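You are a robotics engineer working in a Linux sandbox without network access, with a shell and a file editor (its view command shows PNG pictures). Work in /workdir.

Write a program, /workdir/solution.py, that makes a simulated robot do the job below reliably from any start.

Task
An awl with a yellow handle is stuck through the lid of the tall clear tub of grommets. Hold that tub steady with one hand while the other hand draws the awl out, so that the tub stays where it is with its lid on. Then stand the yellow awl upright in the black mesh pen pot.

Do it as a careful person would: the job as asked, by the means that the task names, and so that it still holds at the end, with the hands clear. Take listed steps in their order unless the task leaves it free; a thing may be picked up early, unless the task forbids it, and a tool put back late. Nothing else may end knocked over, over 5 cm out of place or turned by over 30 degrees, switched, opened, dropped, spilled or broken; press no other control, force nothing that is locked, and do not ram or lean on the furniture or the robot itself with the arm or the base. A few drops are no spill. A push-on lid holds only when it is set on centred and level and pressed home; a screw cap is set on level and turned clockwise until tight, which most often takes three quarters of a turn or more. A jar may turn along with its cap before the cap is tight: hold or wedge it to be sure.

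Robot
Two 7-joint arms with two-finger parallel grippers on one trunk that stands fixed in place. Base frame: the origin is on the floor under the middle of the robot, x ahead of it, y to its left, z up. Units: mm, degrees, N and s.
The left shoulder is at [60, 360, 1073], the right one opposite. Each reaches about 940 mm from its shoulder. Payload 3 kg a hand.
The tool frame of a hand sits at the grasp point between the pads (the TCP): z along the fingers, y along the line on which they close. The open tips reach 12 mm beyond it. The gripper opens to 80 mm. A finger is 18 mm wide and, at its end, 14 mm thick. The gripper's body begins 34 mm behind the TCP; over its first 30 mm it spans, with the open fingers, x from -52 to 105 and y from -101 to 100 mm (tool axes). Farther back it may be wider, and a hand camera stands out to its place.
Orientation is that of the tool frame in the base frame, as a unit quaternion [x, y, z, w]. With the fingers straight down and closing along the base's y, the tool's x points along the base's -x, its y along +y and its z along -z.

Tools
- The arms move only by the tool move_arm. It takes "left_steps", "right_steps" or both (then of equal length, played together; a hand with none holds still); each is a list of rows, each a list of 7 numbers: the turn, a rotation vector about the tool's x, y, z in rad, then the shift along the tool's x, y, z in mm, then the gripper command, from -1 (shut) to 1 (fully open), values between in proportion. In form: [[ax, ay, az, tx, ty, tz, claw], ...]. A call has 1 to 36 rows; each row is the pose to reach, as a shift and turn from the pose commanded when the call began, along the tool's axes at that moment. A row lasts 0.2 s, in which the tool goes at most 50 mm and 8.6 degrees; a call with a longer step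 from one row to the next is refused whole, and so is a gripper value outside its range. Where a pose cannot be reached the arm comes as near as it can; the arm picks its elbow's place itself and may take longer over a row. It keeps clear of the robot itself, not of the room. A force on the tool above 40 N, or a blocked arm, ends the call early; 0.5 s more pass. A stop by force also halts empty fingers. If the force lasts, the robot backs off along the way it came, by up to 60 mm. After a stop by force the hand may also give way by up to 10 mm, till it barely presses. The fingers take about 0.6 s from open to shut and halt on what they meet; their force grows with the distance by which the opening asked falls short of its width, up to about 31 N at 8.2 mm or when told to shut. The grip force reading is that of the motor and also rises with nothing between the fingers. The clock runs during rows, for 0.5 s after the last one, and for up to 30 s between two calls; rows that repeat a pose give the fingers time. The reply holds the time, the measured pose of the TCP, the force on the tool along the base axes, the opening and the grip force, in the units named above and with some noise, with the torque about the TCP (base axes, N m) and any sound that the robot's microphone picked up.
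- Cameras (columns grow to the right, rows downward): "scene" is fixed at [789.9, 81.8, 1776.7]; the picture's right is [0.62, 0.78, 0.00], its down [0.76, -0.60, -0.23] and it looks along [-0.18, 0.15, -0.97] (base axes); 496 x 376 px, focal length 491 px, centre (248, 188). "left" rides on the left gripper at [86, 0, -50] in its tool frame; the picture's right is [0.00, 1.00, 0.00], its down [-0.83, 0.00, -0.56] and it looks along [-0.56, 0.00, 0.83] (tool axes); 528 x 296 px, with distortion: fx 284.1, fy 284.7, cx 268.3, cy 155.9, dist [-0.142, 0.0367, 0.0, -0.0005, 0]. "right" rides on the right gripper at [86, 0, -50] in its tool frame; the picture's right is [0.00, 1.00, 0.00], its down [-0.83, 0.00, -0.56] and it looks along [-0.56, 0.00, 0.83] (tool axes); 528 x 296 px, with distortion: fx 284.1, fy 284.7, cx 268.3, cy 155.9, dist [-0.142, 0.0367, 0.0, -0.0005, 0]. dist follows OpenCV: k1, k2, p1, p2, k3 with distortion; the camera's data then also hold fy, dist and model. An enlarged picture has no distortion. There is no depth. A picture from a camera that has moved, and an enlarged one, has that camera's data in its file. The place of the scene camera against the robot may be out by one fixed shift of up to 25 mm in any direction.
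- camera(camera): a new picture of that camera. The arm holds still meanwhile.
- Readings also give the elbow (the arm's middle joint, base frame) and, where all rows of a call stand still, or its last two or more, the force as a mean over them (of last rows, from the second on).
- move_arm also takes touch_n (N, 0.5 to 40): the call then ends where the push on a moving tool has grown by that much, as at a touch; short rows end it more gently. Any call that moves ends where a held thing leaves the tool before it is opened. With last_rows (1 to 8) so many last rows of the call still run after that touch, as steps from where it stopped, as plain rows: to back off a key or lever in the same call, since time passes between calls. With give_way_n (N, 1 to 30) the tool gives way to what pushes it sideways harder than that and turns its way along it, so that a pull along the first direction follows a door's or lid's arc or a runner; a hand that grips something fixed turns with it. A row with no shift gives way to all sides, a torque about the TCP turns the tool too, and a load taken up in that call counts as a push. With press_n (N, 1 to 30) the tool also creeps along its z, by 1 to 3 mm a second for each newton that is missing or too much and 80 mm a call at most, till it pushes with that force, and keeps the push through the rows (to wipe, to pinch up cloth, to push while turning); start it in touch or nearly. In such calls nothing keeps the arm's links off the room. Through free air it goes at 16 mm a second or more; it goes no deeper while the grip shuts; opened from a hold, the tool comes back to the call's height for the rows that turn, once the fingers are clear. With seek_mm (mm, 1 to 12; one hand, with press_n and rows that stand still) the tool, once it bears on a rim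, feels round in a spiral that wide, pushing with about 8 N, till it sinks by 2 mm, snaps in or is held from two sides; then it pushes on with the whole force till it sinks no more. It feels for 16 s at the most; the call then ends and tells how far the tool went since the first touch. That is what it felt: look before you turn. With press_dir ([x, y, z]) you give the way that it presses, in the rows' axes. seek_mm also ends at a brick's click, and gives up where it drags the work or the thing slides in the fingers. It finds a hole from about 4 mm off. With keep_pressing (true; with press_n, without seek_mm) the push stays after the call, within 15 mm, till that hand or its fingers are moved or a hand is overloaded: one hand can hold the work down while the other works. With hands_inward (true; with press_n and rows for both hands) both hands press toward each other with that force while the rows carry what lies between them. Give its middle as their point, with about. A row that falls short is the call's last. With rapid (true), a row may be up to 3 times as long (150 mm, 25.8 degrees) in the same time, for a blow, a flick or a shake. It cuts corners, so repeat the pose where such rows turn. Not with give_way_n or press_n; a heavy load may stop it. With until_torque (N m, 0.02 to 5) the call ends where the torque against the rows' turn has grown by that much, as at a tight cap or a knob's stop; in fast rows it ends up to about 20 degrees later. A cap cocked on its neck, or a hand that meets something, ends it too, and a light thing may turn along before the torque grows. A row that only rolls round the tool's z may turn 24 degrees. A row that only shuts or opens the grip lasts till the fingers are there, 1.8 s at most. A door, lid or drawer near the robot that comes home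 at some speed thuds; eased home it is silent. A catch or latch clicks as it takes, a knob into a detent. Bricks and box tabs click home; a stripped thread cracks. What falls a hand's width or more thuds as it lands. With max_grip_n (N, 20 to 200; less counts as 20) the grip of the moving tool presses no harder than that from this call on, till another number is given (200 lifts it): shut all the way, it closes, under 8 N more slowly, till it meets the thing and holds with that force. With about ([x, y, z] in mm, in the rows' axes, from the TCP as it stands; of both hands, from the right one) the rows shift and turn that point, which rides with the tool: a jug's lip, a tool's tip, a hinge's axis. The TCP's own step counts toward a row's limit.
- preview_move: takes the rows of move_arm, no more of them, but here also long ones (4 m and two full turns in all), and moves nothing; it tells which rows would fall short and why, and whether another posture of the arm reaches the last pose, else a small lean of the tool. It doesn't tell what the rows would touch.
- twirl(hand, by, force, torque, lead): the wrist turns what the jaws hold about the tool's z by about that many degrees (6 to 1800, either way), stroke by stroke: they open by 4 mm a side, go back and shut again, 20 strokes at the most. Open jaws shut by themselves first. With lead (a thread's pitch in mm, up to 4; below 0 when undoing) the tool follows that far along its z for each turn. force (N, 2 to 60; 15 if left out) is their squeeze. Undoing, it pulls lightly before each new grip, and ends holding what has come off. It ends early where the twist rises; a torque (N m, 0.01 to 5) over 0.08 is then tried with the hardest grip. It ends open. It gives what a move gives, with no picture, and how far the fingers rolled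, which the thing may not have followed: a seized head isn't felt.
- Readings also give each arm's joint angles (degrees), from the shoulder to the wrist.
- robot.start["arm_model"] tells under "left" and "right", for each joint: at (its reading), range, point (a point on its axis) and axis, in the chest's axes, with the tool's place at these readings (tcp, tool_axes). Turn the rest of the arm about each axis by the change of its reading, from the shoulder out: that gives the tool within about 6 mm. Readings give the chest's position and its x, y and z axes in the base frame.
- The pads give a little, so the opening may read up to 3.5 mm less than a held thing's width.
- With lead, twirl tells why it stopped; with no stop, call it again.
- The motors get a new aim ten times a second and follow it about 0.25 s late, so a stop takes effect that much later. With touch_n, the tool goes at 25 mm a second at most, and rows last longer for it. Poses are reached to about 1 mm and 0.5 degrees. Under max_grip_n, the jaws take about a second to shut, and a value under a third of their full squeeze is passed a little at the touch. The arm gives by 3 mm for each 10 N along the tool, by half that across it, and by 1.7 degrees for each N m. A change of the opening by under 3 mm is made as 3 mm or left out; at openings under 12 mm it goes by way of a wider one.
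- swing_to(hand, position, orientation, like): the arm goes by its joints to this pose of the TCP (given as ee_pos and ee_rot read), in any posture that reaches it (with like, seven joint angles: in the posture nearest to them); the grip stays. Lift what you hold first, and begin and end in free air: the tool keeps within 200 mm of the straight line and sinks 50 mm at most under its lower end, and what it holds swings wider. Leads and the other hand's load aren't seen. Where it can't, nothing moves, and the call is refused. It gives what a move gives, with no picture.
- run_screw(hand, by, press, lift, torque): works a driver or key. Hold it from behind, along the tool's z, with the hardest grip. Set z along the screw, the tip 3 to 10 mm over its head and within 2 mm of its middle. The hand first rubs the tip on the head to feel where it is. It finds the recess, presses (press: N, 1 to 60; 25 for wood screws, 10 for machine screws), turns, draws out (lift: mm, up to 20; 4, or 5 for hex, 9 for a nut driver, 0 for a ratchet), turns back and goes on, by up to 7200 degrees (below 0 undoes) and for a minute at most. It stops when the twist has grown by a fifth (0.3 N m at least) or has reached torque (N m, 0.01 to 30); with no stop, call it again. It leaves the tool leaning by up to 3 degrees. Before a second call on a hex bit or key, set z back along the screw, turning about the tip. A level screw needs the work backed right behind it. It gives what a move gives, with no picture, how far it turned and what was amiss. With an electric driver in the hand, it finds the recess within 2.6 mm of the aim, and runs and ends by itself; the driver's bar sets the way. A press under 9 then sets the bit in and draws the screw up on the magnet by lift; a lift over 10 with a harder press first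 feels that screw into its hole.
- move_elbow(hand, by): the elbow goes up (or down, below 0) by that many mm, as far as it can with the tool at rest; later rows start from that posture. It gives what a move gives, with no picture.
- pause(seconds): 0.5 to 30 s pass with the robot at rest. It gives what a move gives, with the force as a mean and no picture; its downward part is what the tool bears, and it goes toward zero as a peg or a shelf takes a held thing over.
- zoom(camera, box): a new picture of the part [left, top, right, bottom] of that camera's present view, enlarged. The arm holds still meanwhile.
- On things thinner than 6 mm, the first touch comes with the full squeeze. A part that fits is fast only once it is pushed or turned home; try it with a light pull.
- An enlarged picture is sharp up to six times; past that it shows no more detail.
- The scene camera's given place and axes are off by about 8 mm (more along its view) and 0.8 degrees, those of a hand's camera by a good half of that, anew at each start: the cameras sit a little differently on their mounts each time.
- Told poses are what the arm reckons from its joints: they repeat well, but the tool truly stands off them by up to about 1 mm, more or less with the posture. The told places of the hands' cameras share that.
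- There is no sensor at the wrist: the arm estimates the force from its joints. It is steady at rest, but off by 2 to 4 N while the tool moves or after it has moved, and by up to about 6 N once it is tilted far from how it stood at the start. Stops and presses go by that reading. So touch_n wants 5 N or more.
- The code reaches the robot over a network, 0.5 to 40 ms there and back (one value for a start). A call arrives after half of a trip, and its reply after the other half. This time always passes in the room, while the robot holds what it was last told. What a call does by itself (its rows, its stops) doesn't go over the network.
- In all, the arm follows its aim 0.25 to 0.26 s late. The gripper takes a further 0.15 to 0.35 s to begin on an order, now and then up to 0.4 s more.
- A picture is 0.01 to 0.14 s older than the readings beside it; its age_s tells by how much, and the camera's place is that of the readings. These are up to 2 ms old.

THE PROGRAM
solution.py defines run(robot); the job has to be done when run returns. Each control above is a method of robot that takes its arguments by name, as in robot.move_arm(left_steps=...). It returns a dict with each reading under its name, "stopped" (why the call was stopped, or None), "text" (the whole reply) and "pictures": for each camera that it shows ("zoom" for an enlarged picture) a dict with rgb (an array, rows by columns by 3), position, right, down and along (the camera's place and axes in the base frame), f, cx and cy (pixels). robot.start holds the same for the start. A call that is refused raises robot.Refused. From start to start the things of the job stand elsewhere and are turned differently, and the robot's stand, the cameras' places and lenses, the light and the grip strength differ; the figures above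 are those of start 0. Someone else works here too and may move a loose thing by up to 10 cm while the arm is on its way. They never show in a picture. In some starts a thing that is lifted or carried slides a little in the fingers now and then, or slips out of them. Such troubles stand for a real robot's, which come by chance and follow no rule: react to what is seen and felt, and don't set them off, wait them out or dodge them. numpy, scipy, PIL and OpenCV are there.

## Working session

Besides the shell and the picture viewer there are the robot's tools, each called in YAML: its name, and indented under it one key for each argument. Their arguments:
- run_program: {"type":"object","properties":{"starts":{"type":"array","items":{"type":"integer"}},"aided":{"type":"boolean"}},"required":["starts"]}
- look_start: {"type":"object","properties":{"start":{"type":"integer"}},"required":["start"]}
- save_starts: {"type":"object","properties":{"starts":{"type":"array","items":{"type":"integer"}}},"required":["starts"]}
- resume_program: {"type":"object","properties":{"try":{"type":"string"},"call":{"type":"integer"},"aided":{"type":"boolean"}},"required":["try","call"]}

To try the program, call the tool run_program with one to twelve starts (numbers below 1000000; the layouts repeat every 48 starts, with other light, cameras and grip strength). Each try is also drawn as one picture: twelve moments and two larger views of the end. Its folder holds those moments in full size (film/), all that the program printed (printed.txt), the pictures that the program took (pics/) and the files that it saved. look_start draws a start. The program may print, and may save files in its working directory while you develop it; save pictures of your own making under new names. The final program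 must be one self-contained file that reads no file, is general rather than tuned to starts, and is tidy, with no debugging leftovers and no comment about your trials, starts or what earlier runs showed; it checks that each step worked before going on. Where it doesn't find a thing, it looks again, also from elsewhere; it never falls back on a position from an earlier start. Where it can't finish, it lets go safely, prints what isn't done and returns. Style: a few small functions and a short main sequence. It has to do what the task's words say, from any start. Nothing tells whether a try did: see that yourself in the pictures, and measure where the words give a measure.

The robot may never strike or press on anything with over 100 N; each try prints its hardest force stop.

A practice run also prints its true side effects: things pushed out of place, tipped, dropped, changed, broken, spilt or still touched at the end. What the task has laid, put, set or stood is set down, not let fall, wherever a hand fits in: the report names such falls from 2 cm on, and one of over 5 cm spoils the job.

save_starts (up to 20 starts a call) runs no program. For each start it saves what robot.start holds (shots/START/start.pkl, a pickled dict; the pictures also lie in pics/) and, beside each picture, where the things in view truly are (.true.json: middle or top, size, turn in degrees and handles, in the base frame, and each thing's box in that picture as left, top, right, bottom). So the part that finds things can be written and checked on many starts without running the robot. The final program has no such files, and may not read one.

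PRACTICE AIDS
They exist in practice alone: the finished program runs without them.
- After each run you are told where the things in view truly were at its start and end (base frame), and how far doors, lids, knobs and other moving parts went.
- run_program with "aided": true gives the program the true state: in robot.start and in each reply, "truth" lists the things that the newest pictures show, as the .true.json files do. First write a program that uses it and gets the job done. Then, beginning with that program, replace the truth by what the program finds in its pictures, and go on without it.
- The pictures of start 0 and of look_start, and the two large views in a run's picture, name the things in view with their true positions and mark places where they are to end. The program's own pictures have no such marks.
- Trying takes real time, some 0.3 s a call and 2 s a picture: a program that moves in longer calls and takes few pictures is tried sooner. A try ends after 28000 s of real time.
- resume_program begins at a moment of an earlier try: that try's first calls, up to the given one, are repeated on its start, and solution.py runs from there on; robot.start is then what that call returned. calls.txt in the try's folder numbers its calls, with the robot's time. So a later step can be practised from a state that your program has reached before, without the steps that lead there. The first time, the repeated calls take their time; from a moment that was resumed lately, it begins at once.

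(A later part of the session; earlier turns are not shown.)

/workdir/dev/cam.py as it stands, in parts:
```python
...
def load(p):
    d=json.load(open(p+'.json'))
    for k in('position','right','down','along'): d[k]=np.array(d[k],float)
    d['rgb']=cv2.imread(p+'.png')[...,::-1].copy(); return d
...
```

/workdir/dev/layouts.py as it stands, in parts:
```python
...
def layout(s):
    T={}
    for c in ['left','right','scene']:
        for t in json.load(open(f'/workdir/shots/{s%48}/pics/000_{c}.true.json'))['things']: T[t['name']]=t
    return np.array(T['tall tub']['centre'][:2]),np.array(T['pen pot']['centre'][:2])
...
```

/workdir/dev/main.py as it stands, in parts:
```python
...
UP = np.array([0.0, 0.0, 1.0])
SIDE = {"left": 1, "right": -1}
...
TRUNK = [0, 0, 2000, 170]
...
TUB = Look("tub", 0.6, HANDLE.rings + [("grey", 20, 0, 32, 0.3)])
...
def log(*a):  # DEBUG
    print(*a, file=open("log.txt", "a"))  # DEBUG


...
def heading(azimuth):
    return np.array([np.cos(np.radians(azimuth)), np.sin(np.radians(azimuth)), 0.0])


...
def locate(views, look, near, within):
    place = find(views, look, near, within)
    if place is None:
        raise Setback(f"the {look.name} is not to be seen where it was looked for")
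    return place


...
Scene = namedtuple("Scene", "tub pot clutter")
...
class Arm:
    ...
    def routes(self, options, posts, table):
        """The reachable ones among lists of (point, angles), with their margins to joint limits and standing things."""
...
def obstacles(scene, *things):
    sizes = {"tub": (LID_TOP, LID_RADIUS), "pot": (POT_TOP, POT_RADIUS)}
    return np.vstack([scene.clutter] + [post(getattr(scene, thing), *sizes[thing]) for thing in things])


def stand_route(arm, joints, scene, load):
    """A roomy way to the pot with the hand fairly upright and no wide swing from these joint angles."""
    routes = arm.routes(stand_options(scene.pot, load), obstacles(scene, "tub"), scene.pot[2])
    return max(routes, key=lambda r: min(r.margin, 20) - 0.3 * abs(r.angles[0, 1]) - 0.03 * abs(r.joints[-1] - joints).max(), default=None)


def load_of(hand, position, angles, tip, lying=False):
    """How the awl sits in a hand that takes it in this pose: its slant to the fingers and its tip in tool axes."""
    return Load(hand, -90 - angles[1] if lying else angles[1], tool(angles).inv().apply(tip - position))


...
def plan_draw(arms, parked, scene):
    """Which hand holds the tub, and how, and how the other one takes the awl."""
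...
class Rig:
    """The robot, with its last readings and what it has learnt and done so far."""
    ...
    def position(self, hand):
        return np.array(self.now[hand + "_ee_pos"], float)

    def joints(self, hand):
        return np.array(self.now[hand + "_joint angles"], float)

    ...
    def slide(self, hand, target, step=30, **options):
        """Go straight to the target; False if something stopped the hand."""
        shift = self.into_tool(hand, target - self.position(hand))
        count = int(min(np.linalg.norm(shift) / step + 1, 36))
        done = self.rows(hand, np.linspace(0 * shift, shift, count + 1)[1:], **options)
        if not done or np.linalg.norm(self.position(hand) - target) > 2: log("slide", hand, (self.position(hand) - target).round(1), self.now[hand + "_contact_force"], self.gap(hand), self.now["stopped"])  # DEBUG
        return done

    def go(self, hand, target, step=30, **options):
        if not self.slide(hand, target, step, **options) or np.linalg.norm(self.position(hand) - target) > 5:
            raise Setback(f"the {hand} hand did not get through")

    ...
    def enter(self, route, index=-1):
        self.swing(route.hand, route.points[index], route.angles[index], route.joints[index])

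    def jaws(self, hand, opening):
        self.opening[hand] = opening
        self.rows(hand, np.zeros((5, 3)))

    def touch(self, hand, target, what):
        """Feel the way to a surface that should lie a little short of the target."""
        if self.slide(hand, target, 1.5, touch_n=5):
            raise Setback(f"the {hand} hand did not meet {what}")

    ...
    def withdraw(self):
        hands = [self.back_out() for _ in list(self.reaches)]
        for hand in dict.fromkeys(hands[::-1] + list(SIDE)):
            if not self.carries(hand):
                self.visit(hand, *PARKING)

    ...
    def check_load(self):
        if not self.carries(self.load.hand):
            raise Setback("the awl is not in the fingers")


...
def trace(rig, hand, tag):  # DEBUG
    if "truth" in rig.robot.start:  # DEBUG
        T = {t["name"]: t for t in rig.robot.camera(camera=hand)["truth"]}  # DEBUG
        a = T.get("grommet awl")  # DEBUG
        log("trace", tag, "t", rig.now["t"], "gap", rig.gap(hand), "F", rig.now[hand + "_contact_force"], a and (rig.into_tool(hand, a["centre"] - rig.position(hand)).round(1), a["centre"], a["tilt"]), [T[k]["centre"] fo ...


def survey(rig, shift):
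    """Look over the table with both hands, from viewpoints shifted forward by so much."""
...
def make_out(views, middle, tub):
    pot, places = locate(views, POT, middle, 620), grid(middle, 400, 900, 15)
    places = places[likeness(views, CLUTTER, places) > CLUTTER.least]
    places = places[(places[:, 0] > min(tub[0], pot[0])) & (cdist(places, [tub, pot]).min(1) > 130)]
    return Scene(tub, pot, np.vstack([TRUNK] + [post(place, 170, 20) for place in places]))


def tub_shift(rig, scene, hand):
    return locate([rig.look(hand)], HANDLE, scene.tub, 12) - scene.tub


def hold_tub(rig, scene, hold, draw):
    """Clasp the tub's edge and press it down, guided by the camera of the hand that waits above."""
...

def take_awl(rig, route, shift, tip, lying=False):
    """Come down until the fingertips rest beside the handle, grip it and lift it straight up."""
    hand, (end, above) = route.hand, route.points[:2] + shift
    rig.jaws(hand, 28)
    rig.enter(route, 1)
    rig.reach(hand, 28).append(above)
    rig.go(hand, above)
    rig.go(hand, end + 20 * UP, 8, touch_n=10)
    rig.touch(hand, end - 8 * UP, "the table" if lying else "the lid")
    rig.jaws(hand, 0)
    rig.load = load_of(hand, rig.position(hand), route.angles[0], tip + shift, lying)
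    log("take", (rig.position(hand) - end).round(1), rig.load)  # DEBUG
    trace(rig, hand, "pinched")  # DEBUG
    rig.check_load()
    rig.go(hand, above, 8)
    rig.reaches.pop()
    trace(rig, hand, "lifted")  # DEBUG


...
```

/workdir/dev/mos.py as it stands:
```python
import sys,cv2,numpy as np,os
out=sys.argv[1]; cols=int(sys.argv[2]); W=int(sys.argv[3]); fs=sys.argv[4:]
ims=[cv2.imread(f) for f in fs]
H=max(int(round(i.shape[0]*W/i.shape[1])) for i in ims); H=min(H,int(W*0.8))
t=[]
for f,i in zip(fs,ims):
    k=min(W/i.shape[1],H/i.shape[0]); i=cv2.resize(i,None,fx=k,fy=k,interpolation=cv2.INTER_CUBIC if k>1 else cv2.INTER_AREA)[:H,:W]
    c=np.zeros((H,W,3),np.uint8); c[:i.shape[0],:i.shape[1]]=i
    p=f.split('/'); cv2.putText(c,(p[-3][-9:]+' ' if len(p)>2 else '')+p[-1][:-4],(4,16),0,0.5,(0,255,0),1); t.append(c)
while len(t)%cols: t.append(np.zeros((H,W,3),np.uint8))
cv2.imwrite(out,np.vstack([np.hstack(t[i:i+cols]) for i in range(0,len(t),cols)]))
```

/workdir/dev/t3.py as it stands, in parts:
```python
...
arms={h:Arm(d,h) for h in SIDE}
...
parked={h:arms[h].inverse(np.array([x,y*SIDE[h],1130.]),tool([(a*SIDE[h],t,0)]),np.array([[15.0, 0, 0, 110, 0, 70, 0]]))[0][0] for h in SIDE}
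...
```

```bash
cd /workdir; cat dev/lg.sh; ls runs | tail -30; bash dev/lg.sh 026 14; bash dev/lg.sh 026 21; bash dev/lg.sh 026 8
```

```text
#!/bin/bash
# usage: lg.sh run start
sed 's/array//g; s/\.0\b//g; s/the force on the tool changed by as much as was asked.*/touch/; s/; the commanded pose.*//; s/  */ /g; s/\[ /[/g' /workdir/runs/$1_start$2/log.txt | cut -c1-175
022_start7
023_start0
023_start1
023_start10
023_start4
023_start7
024_start11
024_start12
024_start14
024_start21
024_start33
024_start39
024_start47
024_start8
025_start11
025_start14
025_start21
025_start8
026_start14
026_start21
026_start24
026_start25
026_start26
026_start27
026_start28
026_start29
026_start3
026_start30
026_start31
026_start8
find tub 620 [599. -213. 759.8] 1.36
find pen pot 620 [523. 9. 759.8] 0.48
plan left [-110. 72. -45.] 31 [60. 0. 0.] 53
find awl 12 [597. -214. 759.8] 0.95
find awl 12 [597.5 -214. 759.8] 0.95
find awl 12 [597. -214. 759.8] 0.95
trace before hold t 62 gap 80 F [0.7, 0.1, 0.5] (([-43.2, -0.6, 241. ]), [599, -215, 819], 2) [[600, -215, 812], [522, 6, 809]]
slide left [0.1 0. 7.5] [0.3, -0.5, -0.9] 50.1 stopped in row 8 (left hand): touch
hold [1.2 -0.4 1.1] [-1.2, 0.8, 16.3] 42.6 8.3
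find awl 12 [601.5 -215. 759.8] 1.04
trace held t 71.7 gap 80 F [0.9, -0.2, -0.1] (([-42.6, -3.8, 241.3]), [601, -217, 819], 2) [[600, -218, 812], [522, 6, 809]]
slide right [-0.2 0.3 7.6] [-0.5, 0.8, 0.2] 27.6 stopped in row 17 (right hand): touch
take [0.1 0. -0.4] Load(hand='right', slant=np.float64(0), tip=([5.00000000e-02, 8.66025404e-02, 1.14575789e+02]))
trace pinched t 87 gap 10.8 F [-0.2, 0.1, 1.8] (([2. , -0.2, 58.4]), [601, -217, 820], 2) [[600, -218, 812], [522, 6, 809]]
slide right [0.3 -0.1 0.4] [0.8, -0.5, -0.5] 0 stopped in row 19 (right hand): the held thing left the tool
SETBACK 91.3 the right hand did not get through stopped in row 19 (right hand): the held thing left the tool
slide left [-1.7 -0.9 -6.8] [0.4, 1, -3] 49.7 None
find pen pot 620 [523. 7. 759.8] 0.46
find awl 40 [512. -3. 759.8] 0.2
find tub 120 [500.5 -236. 759.8] 0.42
fallen [358.40591453 -82.83843791 765.32421105] 166 0.49 0.25 middle [305. -69. 765.]
pick right [346. -45. 0.] 18
slide right [-0. -0.6 7.6] [-0.9, -0.1, 1] 28.1 stopped in row 16 (right hand): touch
take [-0.7 0.1 -0.1] Load(hand='right', slant=np.float64(-45), tip=([6.60412956e+01, 3.20166212e-02, 8.00077703e+01]))
trace pinched t 162.3 gap 11.3 F [-1.3, 0.4, 2.5] (([27.3, -1.3, 39.1]), [305, -71, 767], 91) [[600, -219, 812], [522, 6, 809]]
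trace lifted t 166.2 gap 11.3 F [-1.2, -0.5, -0.1] (([27.6, -0.7, 38.5]), [306, -71, 898], 91) [[600, -219, 812], [522, 6, 809]]
stand [345. -34. 0.] 42
find pen pot 130 [522. 8. 759.8] 0.36
trace lookout t 170.3 gap 9.4 F [-0.1, -0.9, 0.2] (([25.8, -0.1, 41.5]), [496, 14, 1024], 60) [[600, -219, 812], [522, 6, 809]]
find pen pot 12 [522.5 7.5 759.8] 0.52
trace entry t 171.8 gap 9.4 F [-2.8, -0.3, 1.4] (([24.9, 0.3, 41.8]), [538, 3, 921], 82) [[600, -219, 812], [522, 6, 809]]
slide right [-7.6 2.3 45. ] [-1.2, -1.1, 0.4] 9.7 stopped in row 13 (right hand): touch
SETBACK 177 the right hand did not get through stopped in row 13 (right hand): touch
find pen pot 620 [523. 7. 759.8] 0.44
stand [0. -34. 0.] 64
find pen pot 130 [522. 8. 759.8] 0.38
trace lookout t 203.8 gap 9.4 F [0, -0.3, -1.5] (([37.8, -0.2, 19.3]), [488, 7, 1048], 95) [[600, -219, 812], [522, 6, 809]]
find pen pot 12 [521.5 7.5 759.8] 0.52
trace entry t 205.4 gap 9.4 F [-2, 0.1, 1.4] (([36.4, -0.8, 23.3]), [540, 6, 943], 113) [[600, -219, 812], [522, 6, 809]]
SETBACK 216.3 the right hand did not meet the floor of the pot None
SETBACK 225.1 the right arm was stopped stopped (right hand): the held thing left the tool
find pen pot 620 [503. 9. 759.8] 0.49
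find awl 40 [501.5 -27.5 759.8] 0.19
find tub 120 [528.5 -120. 759.8] 0.44
fallen [528.40591453 -94.16156209 765.32421105] 194 0.5 0.27 middle [475. -108. 765.]
SETBACK 256.9 the awl lies where it cannot be taken up None
find pen pot 620 [503. 9. 759.8] 0.5
find awl 40 [509. -27.5 759.8] 0.19
find tub 120 [532.5 -120. 759.8] 0.43
fallen [528.40591453 -95.16156209 765.32421105] 194 0.53 0.26 middle [475. -109. 765.]
SETBACK 284.6 the awl lies where it cannot be taken up None
find pen pot 620 [503. 9. 759.8] 0.49
find awl 40 [523.5 13.5 759.8] 0.19
find tub 120 [492.5 -236. 759.8] 0.4
fallen [527.40591453 -95.16156209 765.32421105] 194 0.47 0.27 middle [474. -109. 765.]
SETBACK 310.7 the awl lies where it cannot be taken up None
find tub 620 [649. -259. 761.7] 1.29
find pen pot 620 [541. -97. 761.7] 0.5
plan left [-105. 72. -45.] 29 [60. 0. 0.] 70
find awl 12 [648.5 -260. 761.7] 0.81
find awl 12 [648. -260.5 761.7] 0.84
find awl 12 [648.5 -260.5 761.7] 0.77
trace before hold t 57.4 gap 80.1 F [-0.6, 0.4, -1] (([-44.1, -1.9, 243.3]), [649, -261, 819], 2) [[650, -261, 812], [539, -96, 809]]
slide left [-0.2 -0.5 5.9] [-0.2, 0.1, 1.4] 50.1 stopped in row 10 (left hand): touch
hold [0.8 -1. -0.3] [-0.8, 1.6, 16] 42 7.5
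find awl 12 [652.5 -263. 761.7] 0.83
trace held t 67.4 gap 80.1 F [-0.8, 0.5, -1.1] (([-42.3, -4.8, 243.5]), [651, -264, 819], 2) [[650, -263, 812], [539, -96, 809]]
slide right [0.3 -0.6 6.6] [-0.7, 1.8, 1.8] 28.3 stopped in row 18 (right hand): touch
take [-0.3 -0.3 -1.3] Load(hand='right', slant=np.float64(0), tip=([-4.09807621e-01, -1.09807621e-01, 1.13673146e+02]))
trace pinched t 84 gap 10.6 F [-3.6, 1.2, 2.7] (([0.4, 1.1, 59.4]), [651, -263, 820], 2) [[650, -263, 812], [539, -96, 809]]
trace lifted t 88.4 gap 9.5 F [0.4, 0.4, 0.3] (([1.8, 3.4, 62.3]), [649, -263, 968], 6) [[650, -263, 812], [539, -96, 809]]
slide left [-3.1 -0.4 -7.4] [0.3, 0.5, -0.3] 50.4 None
stand [90. -11. 0.] 63
find pen pot 130 [540. -96. 761.7] 0.44
trace lookout t 104 gap 9.5 F [-1.2, 0.4, 0.6] (([2.3, 3. , 61.9]), [538, -131, 1000], 9) [[649, -264, 812], [539, -96, 809]]
find pen pot 12 [539.5 -95. 761.7] 0.57
trace entry t 105.2 gap 9.5 F [0.6, 1.4, 0.6] (([1.9, 3.1, 61.8]), [538, -50, 965], 16) [[649, -264, 812], [539, -96, 809]]
slide right [0.4 16. 82.9] [-0.6, 1, 0] 0 stopped in row 7 (right hand): the held thing left the tool
SETBACK 108.5 the right hand did not get through stopped in row 7 (right hand): the held thing left the tool
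find pen pot 620 [541. -97. 761.7] 0.52
find awl 40 [533.5 -71. 761.7] 0.27
find tub 120 [565.5 -318. 761.7] 0.42
fallen [510.60487053 -11.95128101 767.22685393] 86 0.49 0.22 middle [514. 43. 767.]
SETBACK 141.9 the awl lies where it cannot be taken up None
find pen pot 620 [541. -97. 761.7] 0.53
find awl 40 [535. -57.5 761.7] 0.27
find tub 120 [585.5 -322. 761.7] 0.41
fallen [512.30201007 -12.98781654 767.22685393] 88 0.51 0.22 middle [514. 42. 767.]
SETBACK 169.5 the awl lies where it cannot be taken up None
find pen pot 620 [539. -97. 761.7] 0.51
find awl 40 [526.5 -71.5 761.7] 0.25
find tub 120 [559.5 -318. 761.7] 0.41
fallen [504.21653798 -11.80536137 767.22685393] 82 0.5 0.21 middle [512. 43. 767.]
SETBACK 196.9 the awl lies where it cannot be taken up None
find pen pot 620 [541. -97. 761.7] 0.52
find awl 40 [533. -70.5 761.7] 0.26
find tub 120 [571.5 -322. 761.7] 0.43
fallen [510.60487053 -12.95128101 767.22685393] 86 0.5 0.21 middle [514. 42. 767.]
SETBACK 224.2 the awl lies where it cannot be taken up None
find pen pot 620 [541. -97. 761.7] 0.53
find awl 40 [535. -57.5 761.7] 0.26
find tub 120 [585.5 -322. 761.7] 0.42
fallen [510.60487053 -11.95128101 767.22685393] 86 0.5 0.22 middle [514. 43. 767.]
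SETBACK 250.6 the awl lies where it cannot be taken up None
find pen pot 620 [541. -97. 761.7] 0.51
find awl 40 [527. -71.5 761.7] 0.26
find tub 120 [559.5 -318. 761.7] 0.41
fallen [505.21653798 -10.80536137 767.22685393] 82 0.5 0.22 middle [513. 44. 767.]
SETBACK 278.2 the awl lies where it cannot be taken up None
find tub 620 [699. -109. 760.2] 1.05
find pen pot 620 [629. 295. 760.2] 0.41
plan left [-100. 72. -135.] 79 [45. 15. 0.] 81
find awl 12 [697.5 -110. 760.2] 0.71
find awl 12 [697. -110.5 760.2] 0.67
find awl 12 [697. -110.5 760.2] 0.69
trace before hold t 52.4 gap 80 F [0, -0.1, 0.9] (([-47.7, -0.8, 246.6]), [699, -110, 819], 2) [[700, -110, 812], [629, 297, 809]]
slide left [0.5 -0.1 7.3] [1.7, 0.8, 2.3] 50.2 stopped in row 10 (left hand): touch
hold [1.5 -0.3 0.8] [1.9, 0.4, 14.6] 42.3 9.5
find awl 12 [704. -108.5 760.2] 0.79
trace held t 61.9 gap 80 F [0.2, 0.1, 1] (([-51.1, -3.3, 246. ]), [703, -110, 820], 2) [[702, -111, 812], [629, 297, 809]]
slide right [-0.7 -0.2 9.1] [0, 0.5, 2.4] 28.1 stopped in row 16 (right hand): touch
take [0.1 0. 1.2] Load(hand='right', slant=np.float64(15), tip=([3.01428498e+01, 7.07106781e-02, 1.12221442e+02]))
trace pinched t 78.1 gap 10.4 F [0, -1.4, 0.7] (([16.8, -1. , 58. ]), [704, -110, 820], 2) [[703, -111, 812], [629, 297, 809]]
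trace lifted t 82.5 gap 10.4 F [-0.1, 1.2, -1.3] (([17.2, -0.2, 58.3]), [703, -110, 968], 2) [[703, -112, 812], [629, 297, 809]]
slide left [-0.5 -0.2 -5.4] [2.1, 0.4, 1.1] 50.2 None
stand [45. 26. 0.] 37
find pen pot 130 [628. 296. 760.2] 0.35
trace lookout t 98.2 gap 10.4 F [0.4, -0.8, 0.5] (([16.6, -0.5, 58. ]), [564, 230, 1000], 9) [[703, -112, 812], [629, 297, 809]]
find pen pot 12 [629. 297. 760.2] 0.38
trace entry t 99.8 gap 10.4 F [1, 1.3, 3.5] (([17., -1., 58.]), [594, 258, 967], 9) [[703, -112, 812], [629, 297, 809]]
slide right [-1.4 -0.5 8.6] [0.9, 0.4, -0.6] 10.1 stopped in row 17 (right hand): touch
down [-0.2 0.7 -0.3]
trace down t 110.4 gap 10.1 F [0.9, 0.4, -0.6] (([18. , -1.4, 58. ]), [613, 280, 819], 8) [[703, -112, 812], [629, 297, 809]]
trace stood t 118.7 gap 26.1 F [1.6, 0.2, -0.5] (([58. , -0.7, 202.7]), [612, 280, 819], 9) [[703, -112, 812], [629, 297, 809]]
find pen pot 620 [629. 295. 760.2] 0.41
find awl 40 [609. 275. 760.2] 1.12
```

```bash
cd /workdir; cat dev/layouts.py | head -40; cat dev/t3.py | head -50; ls shots/0 shots/0/pics; python3 -c "
import json
d=json.load(open('shots/0/pics/000_scene.true.json'))
for t in (d if isinstance(d,list) else d['things']): print(t)
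"; ls runs/026_start14; cat runs/026_start14/printed.txt
```

```text
import json,numpy as np
def layout(s):
    T={}
    for c in ['left','right','scene']:
        for t in json.load(open(f'/workdir/shots/{s%48}/pics/000_{c}.true.json'))['things']: T[t['name']]=t
    return np.array(T['tall tub']['centre'][:2]),np.array(T['pen pot']['centre'][:2])
if __name__=='__main__':
  L=np.array([60,360]);R=np.array([60,-360]);n=np.linalg.norm
  for s in range(48):
    t,p=layout(s)
    l=max(n(t-L),n(p-L)); r=max(n(t-R),n(p-R))
    print(s,t,p,'tubL %d tubR %d potL %d potR %d | L %d R %d best %s%d'%(n(t-L),n(t-R),n(p-L),n(p-R),l,r,'L' if l<r else 'R',min(l,r)),'sep %d az %d'%(n(p-t),np.degrees(np.arctan2(*(p-t)[::-1]))), '***' if min(l,r)>780 else '')
import sys,time,pickle; sys.path.insert(0,'/workdir/dev')
from main import *
from layouts import layout
d=pickle.load(open('/workdir/shots/0/start.pkl','rb'))
arms={h:Arm(d,h) for h in SIDE}
x,y,a,t=PARKING
parked={h:arms[h].inverse(np.array([x,y*SIDE[h],1130.]),tool([(a*SIDE[h],t,0)]),np.array([[15.0, 0, 0, 110, 0, 70, 0]]))[0][0] for h in SIDE}
def show(s,tub,pot):
    sc=Scene(np.r_[tub,760],np.r_[pot,760],np.array([TRUNK],float)); t=time.time()
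    try:
        h,dr=plan_draw(arms,parked,sc); st=stand_route(arms[dr.hand],dr.joints[1],sc,load_of(dr.hand,dr.points[0],dr.angles[0],sc.tub+4*UP))
        print(s,tub,pot,h.hand,h.angles[0,[0,2]],'m%d'%h.margin,'| draw',dr.angles[0,:2],'m%d'%dr.margin,'gap %d'%gap_between(h.balls[0],dr.balls[0]),'| stand',st.angles[0,:2],'m%d'%st.margin,'t%.1f'%(time.time()-t),flush=True)
    except Setback as e: print(s,e)
if __name__=='__main__':
  for s in (map(int,sys.argv[1:]) if sys.argv[1:] else range(48)): show(s,*layout(s))
shots/0:
pics
start.pkl

shots/0/pics:
000_left.json
000_left.png
000_left.true.json
000_right.json
000_right.png
000_right.true.json
000_scene.json
000_scene.png
000_scene.true.json
{'name': 'tall tub', 'centre': [650.0, 28.0, 812.0], 'size': [92.0, 92.0, 104.0], 'yaw': -90.0, 'tilt': 0, 'foot_top_z': [760.0, 864.0], 'box': [146, 231, 198, 282]}
{'name': 'grommet awl', 'centre': [649.0, 28.0, 819.0], 'size': [11.0, 12.0, 111.0], 'yaw': -70.0, 'tilt': 2, 'foot_top_z': [764.0, 875.0], 'box': [167, 251, 179, 261]}
{'name': 'pen pot', 'centre': [829.0, 380.0, 809.0], 'size': [80.0, 80.0, 98.0], 'yaw': -151.0, 'tilt': 0, 'foot_top_z': [760.0, 858.0], 'box': [348, 193, 402, 242]}
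{'name': 'tall tub lid', 'centre': [650.0, 28.0, 863.0], 'size': [98.0, 98.0, 9.0], 'yaw': -90.0, 'tilt': 0, 'foot_top_z': [858.0, 867.0], 'box': [144, 229, 198, 284]}
calls.txt
film
film.png
log.txt
pics
printed.txt
solution.py
Looking again, because the right hand did not get through.
Looking again, because the right hand did not get through.
Looking again, because the right hand did not meet the floor of the pot.
swing right [ 12.   3.  -3. 106.  -4.  74. -54.] [26.3 37.1  0.4 74.4  6.4 95.2 13. ] stopped (right hand): the held thing left the tool; the commanded pose is now the measured one
Looking again, because the right arm was stopped.
Looking again, because the awl lies where it cannot be taken up.
Looking again, because the awl lies where it cannot be taken up.
Looking again, because the awl lies where it cannot be taken up.
Not done: the awl  is not seen to stand in the pen pot.
```

```bash
cd /workdir; python3 dev/mos.py /tmp/m.png 4 400 $(for s in 1 2 3 5 9 14 21 33 43 47 10 11; do echo shots/$s/pics/000_scene.png; done)
```

```text
(no output)
```

View /tmp/m.png

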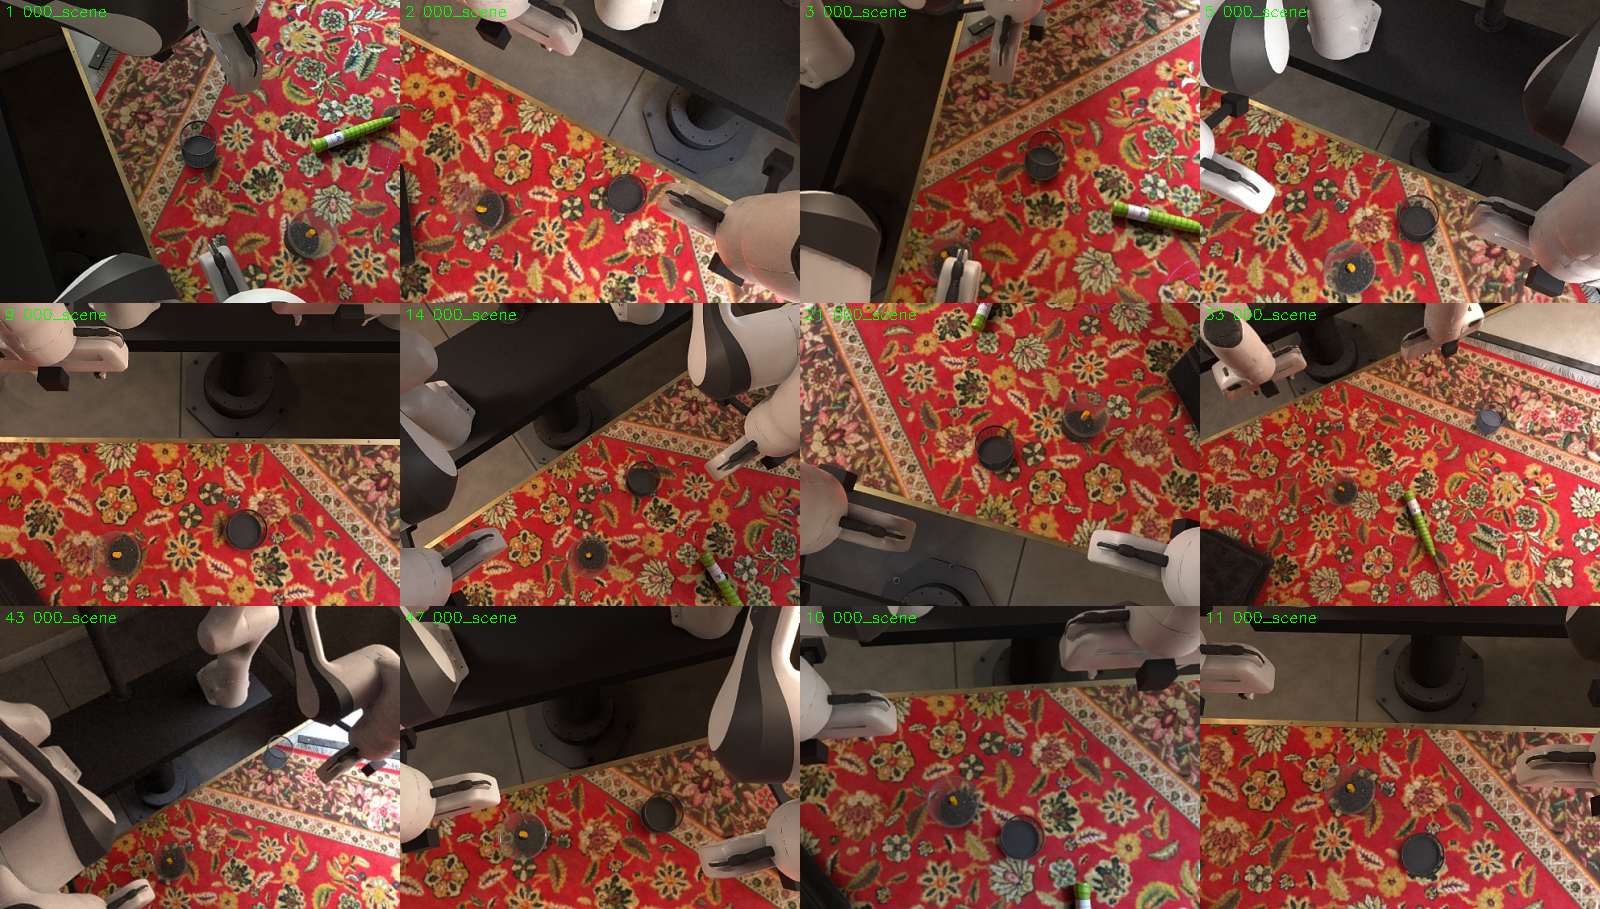

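```bash
cd /workdir; cp dev/main.py dev/main_v4.py
sed -i 's/return Load(hand, -90 - angles\[1\] if lying/return Load(hand, 90 + angles[1] if lying/' dev/main.py
cat > dev/t9.py <<'E'
import sys,time,pickle; sys.path.insert(0,'/workdir/dev')
from t3 import *
rng=np.random.default_rng(int(sys.argv[1]))
def opts(end,az,grips):
    for d,s in grips:
        g=end+d*heading(az)+10*UP
        yield [(g+h*UP,(az+180*(s>0),-abs(s),0)) for h in (0,130)]
from collections import Counter
C=Counter()
for n in range(int(sys.argv[2])):
    s=rng.integers(48); tub,pot=layout(s); sc=Scene(np.r_[tub,760],np.r_[pot,760],np.array([TRUNK],float))
    while True:
        mid=tub+rng.choice([0,0.5,1])*(pot-tub)+rng.normal(0,110,2); az=rng.uniform(0,360)
        end=np.r_[mid,765.5]-55*heading(az); pts=end[:2]+np.outer(np.arange(0,111,5),heading(az)[:2])
        if mid[0]>min(tub[0],pot[0])-150 and cdist(pts,[tub,pot]).min()>45: break
    posts=obstacles(sc,'tub','pot'); res={}
    ok=[]
    for h,arm in arms.items():
        for r in arm.routes(opts(end,az,[(7,45),(7,30),(7,15)]),posts,760):
            ok.append((h,int(-r.angles[0,1])))
    st=set()
    for h,t in set(ok):
        L=load_of(h,end+7*heading(az)+10*UP,(az+180,-t,0),end+111*heading(az),True)
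        if stand_route(arms[h],parked[h],sc,L): st.add(t)
    anyh=any(arm.routes(opts(end,az,itertools.product((7,20,33),(45,30,15,1,-1,-15,-30,-45))),posts,760) for arm in arms.values())
    anyn=anyh or any(arm.routes(opts(end,az,itertools.product((60,90),(45,30,15,1,-1,-15,-30,-45))),posts,760) for arm in arms.values())
    k='direct%d'%max(st) if st else 'handle' if anyh else 'needle' if anyn else 'none'
    C[k]+=1
print(C)
E
(time python3 dev/t9.py 1 100) 2>&1 | tail -5 &
python3 dev/t9.py 2 100; wait
```

```text
Counter({'direct45': 30, 'handle': 19, 'direct15': 17, 'needle': 16, 'none': 12, 'direct30': 6})
Counter({'direct45': 32, 'handle': 25, 'needle': 15, 'none': 12, 'direct30': 8, 'direct15': 8})

real	0m43.411s
user	0m42.899s
sys	0m0.224s
```

```bash
cd /workdir; python3 - <<'E'
s=open('dev/main.py').read()
s=s.replace('''    rig.check_load()
    rig.go(hand, above, 8)
''','''    rig.check_load()
    if not lying:
        choke_up(rig, hand, heading(route.angles[0, 0] + 90))
    rig.go(hand, above, 8)
''')
s=s.replace('''def take_awl(''','''def choke_up(rig, hand, sideways):
    """Rest the handle's shoulder on the edge of the hole and slide the fingers farther down the handle."""
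    clear = rig.position(hand) + 36 * UP
    rig.go(hand, clear, 8)
    rig.go(hand, clear + 4.5 * sideways)
    trace(rig, hand, "aside")  # DEBUG
    rig.jaws(hand, 9)
    trace(rig, hand, "loose")  # DEBUG
    rig.slide(hand, clear + 4.5 * sideways - 13 * UP, 2, touch_n=15)
    log("pushed", (rig.position(hand) - clear).round(1), rig.now[hand + "_gripper_force"])  # DEBUG
    trace(rig, hand, "pushed")  # DEBUG
    rig.jaws(hand, 0)
    trace(rig, hand, "shut")  # DEBUG
    rig.go(hand, clear)


def take_awl(''')
open('dev/main.py','w').write(s)
E
cp dev/main.py solution.py
```

```text
(no output)
```

run_program:
  starts: [14,21,11,32]
  aided: true

```text
start 14: the program ran to its end; ended at 149 s after 83 calls; force stops 0; side effects: none; picture: runs/027_start14/film.png
truly, at the start (base frame, mm): tall tub middle [600.0, -215.0, 812.0], turned -90.0 degrees; grommet awl middle [599.0, -215.0, 819.0], turned -70.0 degrees; pen pot middle [522.0, 6.0, 809.0], turned 71.0 degrees; tall tub lid middle [600.0, -215.0, 863.0], turned -90.0 degrees
truly, at the end (base frame, mm): tall tub middle [599.0, -218.0, 812.0], turned -93.0 degrees; grommet awl middle [517.0, -17.0, 819.0], turned -75.0 degrees; pen pot middle [521.0, 5.0, 809.0], turned 73.0 degrees; tall tub lid middle [599.0, -218.0, 863.0], turned -93.0 degrees
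Done: the awl stands in the pen pot.

start 21: the program ran to its end; ended at 145 s after 83 calls; force stops 0; side effects: none; picture: runs/027_start21/film.png
truly, at the start (base frame, mm): tall tub middle [650.0, -261.0, 812.0], turned -90.0 degrees; grommet awl middle [649.0, -261.0, 819.0], turned -70.0 degrees; pen pot middle [539.0, -96.0, 809.0], turned -135.0 degrees; tall tub lid middle [650.0, -261.0, 863.0], turned -90.0 degrees
truly, at the end (base frame, mm): tall tub middle [649.0, -263.0, 812.0], turned -93.0 degrees; grommet awl middle [538.0, -79.0, 817.0], turned -60.0 degrees; pen pot middle [539.0, -96.0, 809.0], turned -135.0 degrees; tall tub lid middle [649.0, -263.0, 863.0], turned -94.0 degrees
Done: the awl stands in the pen pot.

start 11: the program ran to its end; ended at 141 s after 83 calls; force stops 0; side effects: none; picture: runs/027_start11/film.png
truly, at the start (base frame, mm): tall tub middle [596.0, -200.0, 812.0], turned -90.0 degrees; grommet awl middle [595.0, -200.0, 819.0], turned -70.0 degrees; pen pot middle [715.0, -58.0, 809.0], turned -162.0 degrees; tall tub lid middle [596.0, -200.0, 863.0], turned -90.0 degrees
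truly, at the end (base frame, mm): tall tub middle [599.0, -203.0, 812.0], turned -86.0 degrees; grommet awl middle [704.0, -78.0, 819.0], turned -90.0 degrees; pen pot middle [715.0, -58.0, 809.0], turned -162.0 degrees; tall tub lid middle [599.0, -203.0, 863.0], turned -84.0 degrees
Done: the awl stands in the pen pot.

start 32: the program ran to its end; ended at 152 s after 83 calls; force stops 0; side effects: none; picture: runs/027_start32/film.png
truly, at the start (base frame, mm): tall tub middle [600.0, -38.0, 812.0], turned -90.0 degrees; grommet awl middle [599.0, -38.0, 819.0], turned -70.0 degrees; pen pot middle [651.0, 384.0, 809.0], turned -37.0 degrees; tall tub lid middle [600.0, -38.0, 863.0], turned -90.0 degrees
truly, at the end (base frame, mm): tall tub middle [603.0, -35.0, 812.0], turned -96.0 degrees; grommet awl middle [667.0, 375.0, 818.0], turned 3.0 degrees; pen pot middle [651.0, 384.0, 809.0], turned -37.0 degrees; tall tub lid middle [603.0, -35.0, 863.0], turned -98.0 degrees
Done: the awl stands in the pen pot.
```

```bash
cd /workdir; for s in 14 21 11 32; do echo == $s; bash dev/lg.sh 027 $s | grep -v '^find' | sed 's/, \[\[.*//; s/ \[\[.*//'; done
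```

```text
== 14
plan left [-110. 72. -45.] 30 [60. 0. 0.] 53
trace before hold t 54.3 gap 80 F [0.1, 0, -0.7] (([-44. , -0.7, 243.1]), [599, -215, 819], 2)
slide left [0.6 0.1 4.7] [-0.1, -0.6, -0.3] 50.1 stopped in row 11 (left hand): touch
hold [0.8 0.2 -2.1] [-1.2, 1.4, 16.4] 43.2 8.7
trace held t 64.7 gap 80 F [0.4, 0.1, -0.7] (([-42.8, -2.9, 242.4]), [600, -217, 820], 2)
slide right [-0.4 0.1 4.9] [-0.5, 0.6, -0.7] 27.6 stopped in row 19 (right hand): touch
take [0.5 -0.5 -3.2] Load(hand='right', slant=np.float64(0), tip=([-0.1830127, 0.6830127, 111.8002439]))
trace pinched t 81.8 gap 9.9 F [0.3, -0.7, 1.2] (([1.6, -0.2, 58.5]), [601, -219, 820], 1)
trace aside t 84.1 gap 9.9 F [-0.1, 0.3, -0.6] (([1.4, 0.4, 59.1]), [597, -216, 856], 0)
trace loose t 85.6 gap 10.6 F [-0.2, 0.7, -0.5] (([1.3, -0.3, 58.2]), [598, -217, 856], 0)
pushed [-4.5 2.7 -12.7] 5.6
trace pushed t 87.5 gap 10.6 F [0.1, 0.1, -0.5] (([2. , -0.9, 58.8]), [597, -217, 843], 1)
trace shut t 89.2 gap 9.9 F [-0.1, 0.1, -0.6] (([1.1, -0.6, 58. ]), [597, -216, 844], 1)
trace lifted t 93.4 gap 9.9 F [-0.2, -0.1, -1.4] (([1.5, -0.8, 59. ]), [601, -219, 973], 1)
slide left [-1.8 -0.6 -6.5] [-1.4, 0.2, -1.5] 50.4 None
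stand [75. 11. 0.] 43
trace lookout t 109.6 gap 9.9 F [-1.2, -0.5, -0.3] (([1.4, -0.3, 58.4]), [508, -51, 1004], 3)
trace entry t 111.4 gap 9.9 F [-0.2, 0.7, -1.3] (([2. , -0.4, 58.7]), [511, -43, 967], 10)
slide right [-0. -1.4 7.9] [-0.5, -0.5, 1.2] 9.9 stopped in row 16 (right hand): touch
down [0.4 0.3 -0.9]
trace down t 121.7 gap 9.9 F [-0.5, -0.5, 1.2] (([1.3, -0.2, 58.3]), [517, -17, 819], 10)
trace stood t 129.5 gap 26 F [-0.5, 1.2, -1] (([-0.4, 0.6, 209.5]), [517, -17, 819], 10)
== 21
plan left [-105. 72. -45.] 29 [60. 0. 0.] 70
trace before hold t 51.6 gap 80.1 F [-0.2, 2.6, -0.4] (([-42.2, -1. , 242. ]), [649, -261, 819], 2)
slide left [0.1 0.1 6.8] [-1.4, 0.3, 2.1] 50.1 stopped in row 10 (left hand): touch
hold [1.2 -0.9 0.9] [-1.7, 1.2, 16.1] 41.7 7.2
trace held t 61.4 gap 80.1 F [-0.5, 1.1, -0.2] (([-42.8, -4.4, 241.3]), [652, -262, 820], 2)
slide right [-0.4 0.3 7.4] [0.3, 0.6, 0.6] 28.3 stopped in row 17 (right hand): touch
take [-0.6 0.4 -0.7] Load(hand='right', slant=np.float64(0), tip=([4.64101615e-02, -7.19615242e-01, 1.14331488e+02]))
trace pinched t 78 gap 10.6 F [-0.1, 0.2, 2.8] (([2.3, 0.3, 59.1]), [651, -262, 820], 2)
trace aside t 80.3 gap 10.6 F [1.6, -1.1, 0.3] (([2.3, -0. , 59.3]), [648, -260, 856], 2)
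trace loose t 81.9 gap 11.2 F [1.4, -0.4, -0.4] (([2.7, 0.5, 59.5]), [647, -260, 855], 2)
pushed [-3.7 2. -12.4] 7.7
trace pushed t 83.9 gap 10.9 F [1.7, -0.4, 0.6] (([3.2, -2.1, 59.7]), [649, -262, 843], 4)
trace shut t 85.8 gap 9.8 F [0.6, 1.5, -0.4] (([7.7, -2.7, 61. ]), [647, -266, 842], 7)
trace lifted t 90.1 gap 9.5 F [1.2, 1.4, -2.2] (([6.4, -1.1, 61.2]), [651, -267, 968], 5)
slide left [-1.5 0. -8. ] [-0.5, 0.5, -0.3] 50.1 None
stand [90. -11. 0.] 63
trace lookout t 105.5 gap 9.5 F [-0.4, 1.1, 0.1] (([5.7, -1.4, 60.6]), [542, -135, 1000], 8)
trace entry t 106.9 gap 9.5 F [-0.3, 1.5, -0.5] (([5.9, -0.7, 61. ]), [541, -53, 966], 16)
slide right [0.7 1.4 7.2] [1, 1.4, -0.5] 9.5 stopped in row 16 (right hand): touch
down [0.7 -0.3 -1.6]
trace down t 117.3 gap 9.5 F [1, 1.4, -0.5] (([6.2, -0.2, 60.7]), [539, -80, 818], 16)
trace stood t 125.5 gap 25.5 F [0.2, 0.7, -1.8] (([5.2, -1.6, 212.9]), [538, -79, 817], 17)
== 11
plan left [-80. 72. -135.] 46 [75. 0. 0.] 51
trace before hold t 50.5 gap 80 F [-1.6, 1.1, -0.5] (([-46.9, -2.1, 241.7]), [595, -200, 819], 2)
slide left [0.6 -0.1 6.3] [0.2, 0.9, 1] 50.2 stopped in row 10 (left hand): touch
hold [1.5 -0.5 -0.6] [-0.6, 0.9, 17.1] 42.6 10.8
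trace held t 60.5 gap 80 F [-1.6, 1.1, -0.4] (([-46.3, -6.5, 240.9]), [599, -202, 820], 2)
slide right [-0.3 -0.3 6.7] [-1.3, 0.7, 0.6] 28.2 stopped in row 18 (right hand): touch
take [0.2 -0.1 -1.2] Load(hand='right', slant=np.float64(0), tip=([-4.48287736e-02, 2.19067070e-01, 1.13817175e+02]))
trace pinched t 76 gap 9.6 F [-1.8, 1, 1.8] (([-1.3, 0. , 59.4]), [600, -202, 819], 1)
trace aside t 78.2 gap 9.6 F [-0.4, -0.4, -1] (([-1.3, 0.3, 58.9]), [596, -201, 855], 1)
trace loose t 79.8 gap 10.2 F [-0.4, -0.3, -0.8] (([-1.3, 0. , 59.2]), [596, -201, 855], 1)
pushed [-3.9 1.4 -12.4] 6.8
trace pushed t 81.7 gap 10.2 F [-1, 0.2, 1.6] (([-1.8, 0.3, 59. ]), [596, -200, 843], 1)
trace shut t 83.6 gap 9.6 F [-1.1, 0.2, 1.2] (([-2. , 0.2, 59.2]), [596, -200, 843], 1)
trace lifted t 87.9 gap 9.6 F [-1.1, 0.7, -1.1] (([-1.4, 0.1, 58.6]), [600, -203, 971], 1)
slide left [0.1 0.7 -5.6] [-1.1, 0.6, -0.7] 50.2 None
stand [60. 11. 0.] 43
trace lookout t 103.9 gap 9.6 F [-1.5, -0.8, -0.8] (([-1.9, 0.1, 58.6]), [685, -105, 1002], 3)
trace entry t 105 gap 9.6 F [-1.6, 0.1, 0.8] (([-0.8, -0. , 59.1]), [689, -99, 967], 10)
slide right [-0.5 -2.1 7.5] [-1.6, 0.6, 2.2] 9.6 stopped in row 14 (right hand): touch
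down [0.4 -0.6 -1.3]
trace down t 115 gap 9.6 F [-1.6, 0.6, 2.2] (([-1.3, 0.5, 58.3]), [704, -78, 819], 10)
trace stood t 123.1 gap 25.6 F [-1.8, 1.1, 0.1] (([4.000e-01, 1.000e-01, 2.099e+02]), [704, -78, 819], 10)
== 32
plan right [105. 72. 135.] 78 [270. 0. 0.] 81
trace before hold t 54.4 gap 80 F [-0.4, 1.8, -0.2] (([-46.8, 1.4, 240.9]), [599, -38, 819], 2)
slide right [0.7 0.2 7.8] [-3.1, -0.1, -2.3] 50.2 stopped in row 9 (right hand): touch
hold [2.4 0.2 0.7] [-1.3, 1.1, 16.6] 43.6 11.5
trace held t 65.4 gap 80 F [-0.4, 1.9, -0.2] (([-45.8, 3.7, 240.1]), [601, -37, 820], 2)
slide left [-0.4 0.5 7.7] [0.4, 1.9, 1.1] 27.7 stopped in row 17 (left hand): touch
take [0.6 0.2 -0.1] Load(hand='left', slant=np.float64(0), tip=([-0.2 , -0.6 , 114.90737302]))
trace pinched t 81.2 gap 10.5 F [3.2, 1.3, -0.3] (([-0.1, 0.6, 59.1]), [601, -36, 820], 2)
trace aside t 83.5 gap 10.5 F [-0.2, 0.4, -0.9] (([1.6, 0.7, 60.3]), [605, -34, 855], 4)
trace loose t 85 gap 11.1 F [0.6, 0.3, -0.6] (([0.7, 0.9, 59.6]), [606, -35, 856], 4)
pushed [3.6 -0.4 -12.5] 10
trace pushed t 86.9 gap 11.1 F [0.8, 1.7, 0.3] (([1.3, 1. , 59.6]), [605, -35, 843], 4)
trace shut t 88.6 gap 10.5 F [1.2, 0.3, 0] (([1.3, 1.4, 59.6]), [606, -35, 842], 4)
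trace lifted t 93 gap 10.5 F [1.9, 0.3, -0.7] (([1.2, 0.8, 60.1]), [601, -35, 969], 4)
slide right [-1.7 0.8 -5.4] [-0.2, 2.6, -5.5] 49.5 None
stand [330. -11. 0.] 77
trace lookout t 109.3 gap 10.5 F [0.7, 1.8, -0.9] (([1.6, 0.5, 60.4]), [618, 401, 1000], 7)
trace entry t 111.5 gap 10.4 F [1.3, 1.5, 0] (([1.3, 0.3, 59.8]), [689, 362, 967], 14)
slide left [1.7 -0.7 6.8] [1, 0.6, -0.2] 9.8 stopped in row 17 (left hand): touch
down [0.2 0.2 -2. ]
trace down t 122.8 gap 9.8 F [1, 0.6, -0.2] (([1.7, 0.8, 59.4]), [667, 376, 818], 15)
trace stood t 130.8 gap 25.7 F [0.7, 1.8, -1.4] (([9.000e-01, 2.000e-01, 2.113e+02]), [667, 375, 818], 16)
```

```bash
cd /workdir; cat > dev/e13.py <<'E'


def run(robot):
    from PIL import Image
    rig = Rig(robot)
    views = survey(rig, 0); middle = np.array([600.0, 0, rig.table])
    scene = make_out(views, middle, locate(views, TUB, middle, 620))
    rig.withdraw()
    hold, draw = plan_draw(rig.arms, {hand: rig.joints(hand) for hand in SIDE}, scene)
    hold_tub(rig, scene, hold, draw)
    shift = tub_shift(rig, scene, draw.hand)
    hand, (end, above) = draw.hand, draw.points[:2] + shift
    rig.jaws(hand, 28); rig.enter(draw, 1); rig.go(hand, above); rig.go(hand, end + 20 * UP, 8, touch_n=10)
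    rig.touch(hand, end - 8 * UP, "lid"); rig.jaws(hand, 0)
    p = rig.position(hand); side = heading(draw.angles[0, 0] + 90)
    def shot(tag):
        for h, box in ((hand, [194, 100, 334, 200]), (hold.hand, [100, 20, 430, 280])):
            Image.fromarray(robot.zoom(camera=h, box=box)["pictures"]["zoom"]["rgb"]).save(f"z_{tag}_{'d' if h == hand else 'h'}.png")
        trace(rig, hand, tag)
    rig.go(hand, p + 45 * UP, 8); shot("up45")
    for s in (4, 6, 8, 10, 12):
        rig.slide(hand, p + 45 * UP + s * side); trace(rig, hand, f"side{s}")
    shot("side")
E
cat dev/main.py dev/e13.py > solution.py
```

```text
(no output)
```

run_program:
  starts: [32]
  aided: true

```text
start 32: the program ran to its end; ended at 86 s after 51 calls; force stops 0; side effects: tub tall/cap is still touched; awl yellow is still touched; picture: runs/028_start32/film.png
truly, at the start (base frame, mm): tall tub middle [600.0, -38.0, 812.0], turned -90.0 degrees; grommet awl middle [599.0, -38.0, 819.0], turned -70.0 degrees; pen pot middle [651.0, 384.0, 809.0], turned -37.0 degrees; tall tub lid middle [600.0, -38.0, 863.0], turned -90.0 degrees
truly, at the end (base frame, mm): tall tub middle [604.0, -35.0, 812.0], turned -97.0 degrees; grommet awl middle [612.0, -36.0, 863.0], turned -59.0 degrees; pen pot middle [651.0, 384.0, 809.0], turned -37.0 degrees; tall tub lid middle [605.0, -36.0, 863.0], turned -97.0 degrees
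```

```bash
cd /workdir; bash dev/lg.sh 028 32 | grep trace | tail -6; python3 dev/mos.py /tmp/m.png 2 700 runs/028_start32/z_up45_d.png runs/028_start32/z_up45_h.png runs/028_start32/z_side_d.png runs/028_start32/z_side_h.png
```

```text
trace side4 t 83.2 gap 10.7 F [0.1, -0.1, 0.3] (([0.7, -1.1, 59.6]), [607, -36, 864], 1) [[604, -35, 812], [651, 384, 809]]
trace side6 t 83.9 gap 10.7 F [0.1, 0.6, -0.6] (([0.4, -1.2, 59.3]), [610, -36, 865], 1) [[604, -35, 812], [651, 384, 809]]
trace side8 t 84.6 gap 10.7 F [-0.4, 0.5, -0.6] (([0.1, -0.4, 59.2]), [612, -36, 864], 1) [[604, -35, 812], [651, 384, 809]]
trace side10 t 85.3 gap 10.5 F [-2, 0.8, -1.4] (([1. , -1.5, 59.4]), [612, -36, 864], 3) [[604, -35, 812], [651, 384, 809]]
trace side12 t 86 gap 9.8 F [-0.9, 0.3, -1.1] (([-0.2, -3.1, 60.5]), [613, -37, 863], 4) [[604, -35, 812], [651, 384, 809]]
trace side t 86 gap 9.8 F [-0.9, 0.3, -1.1] (([0.8, -4.1, 60.5]), [612, -36, 863], 4) [[604, -35, 812], [651, 384, 809]]
```

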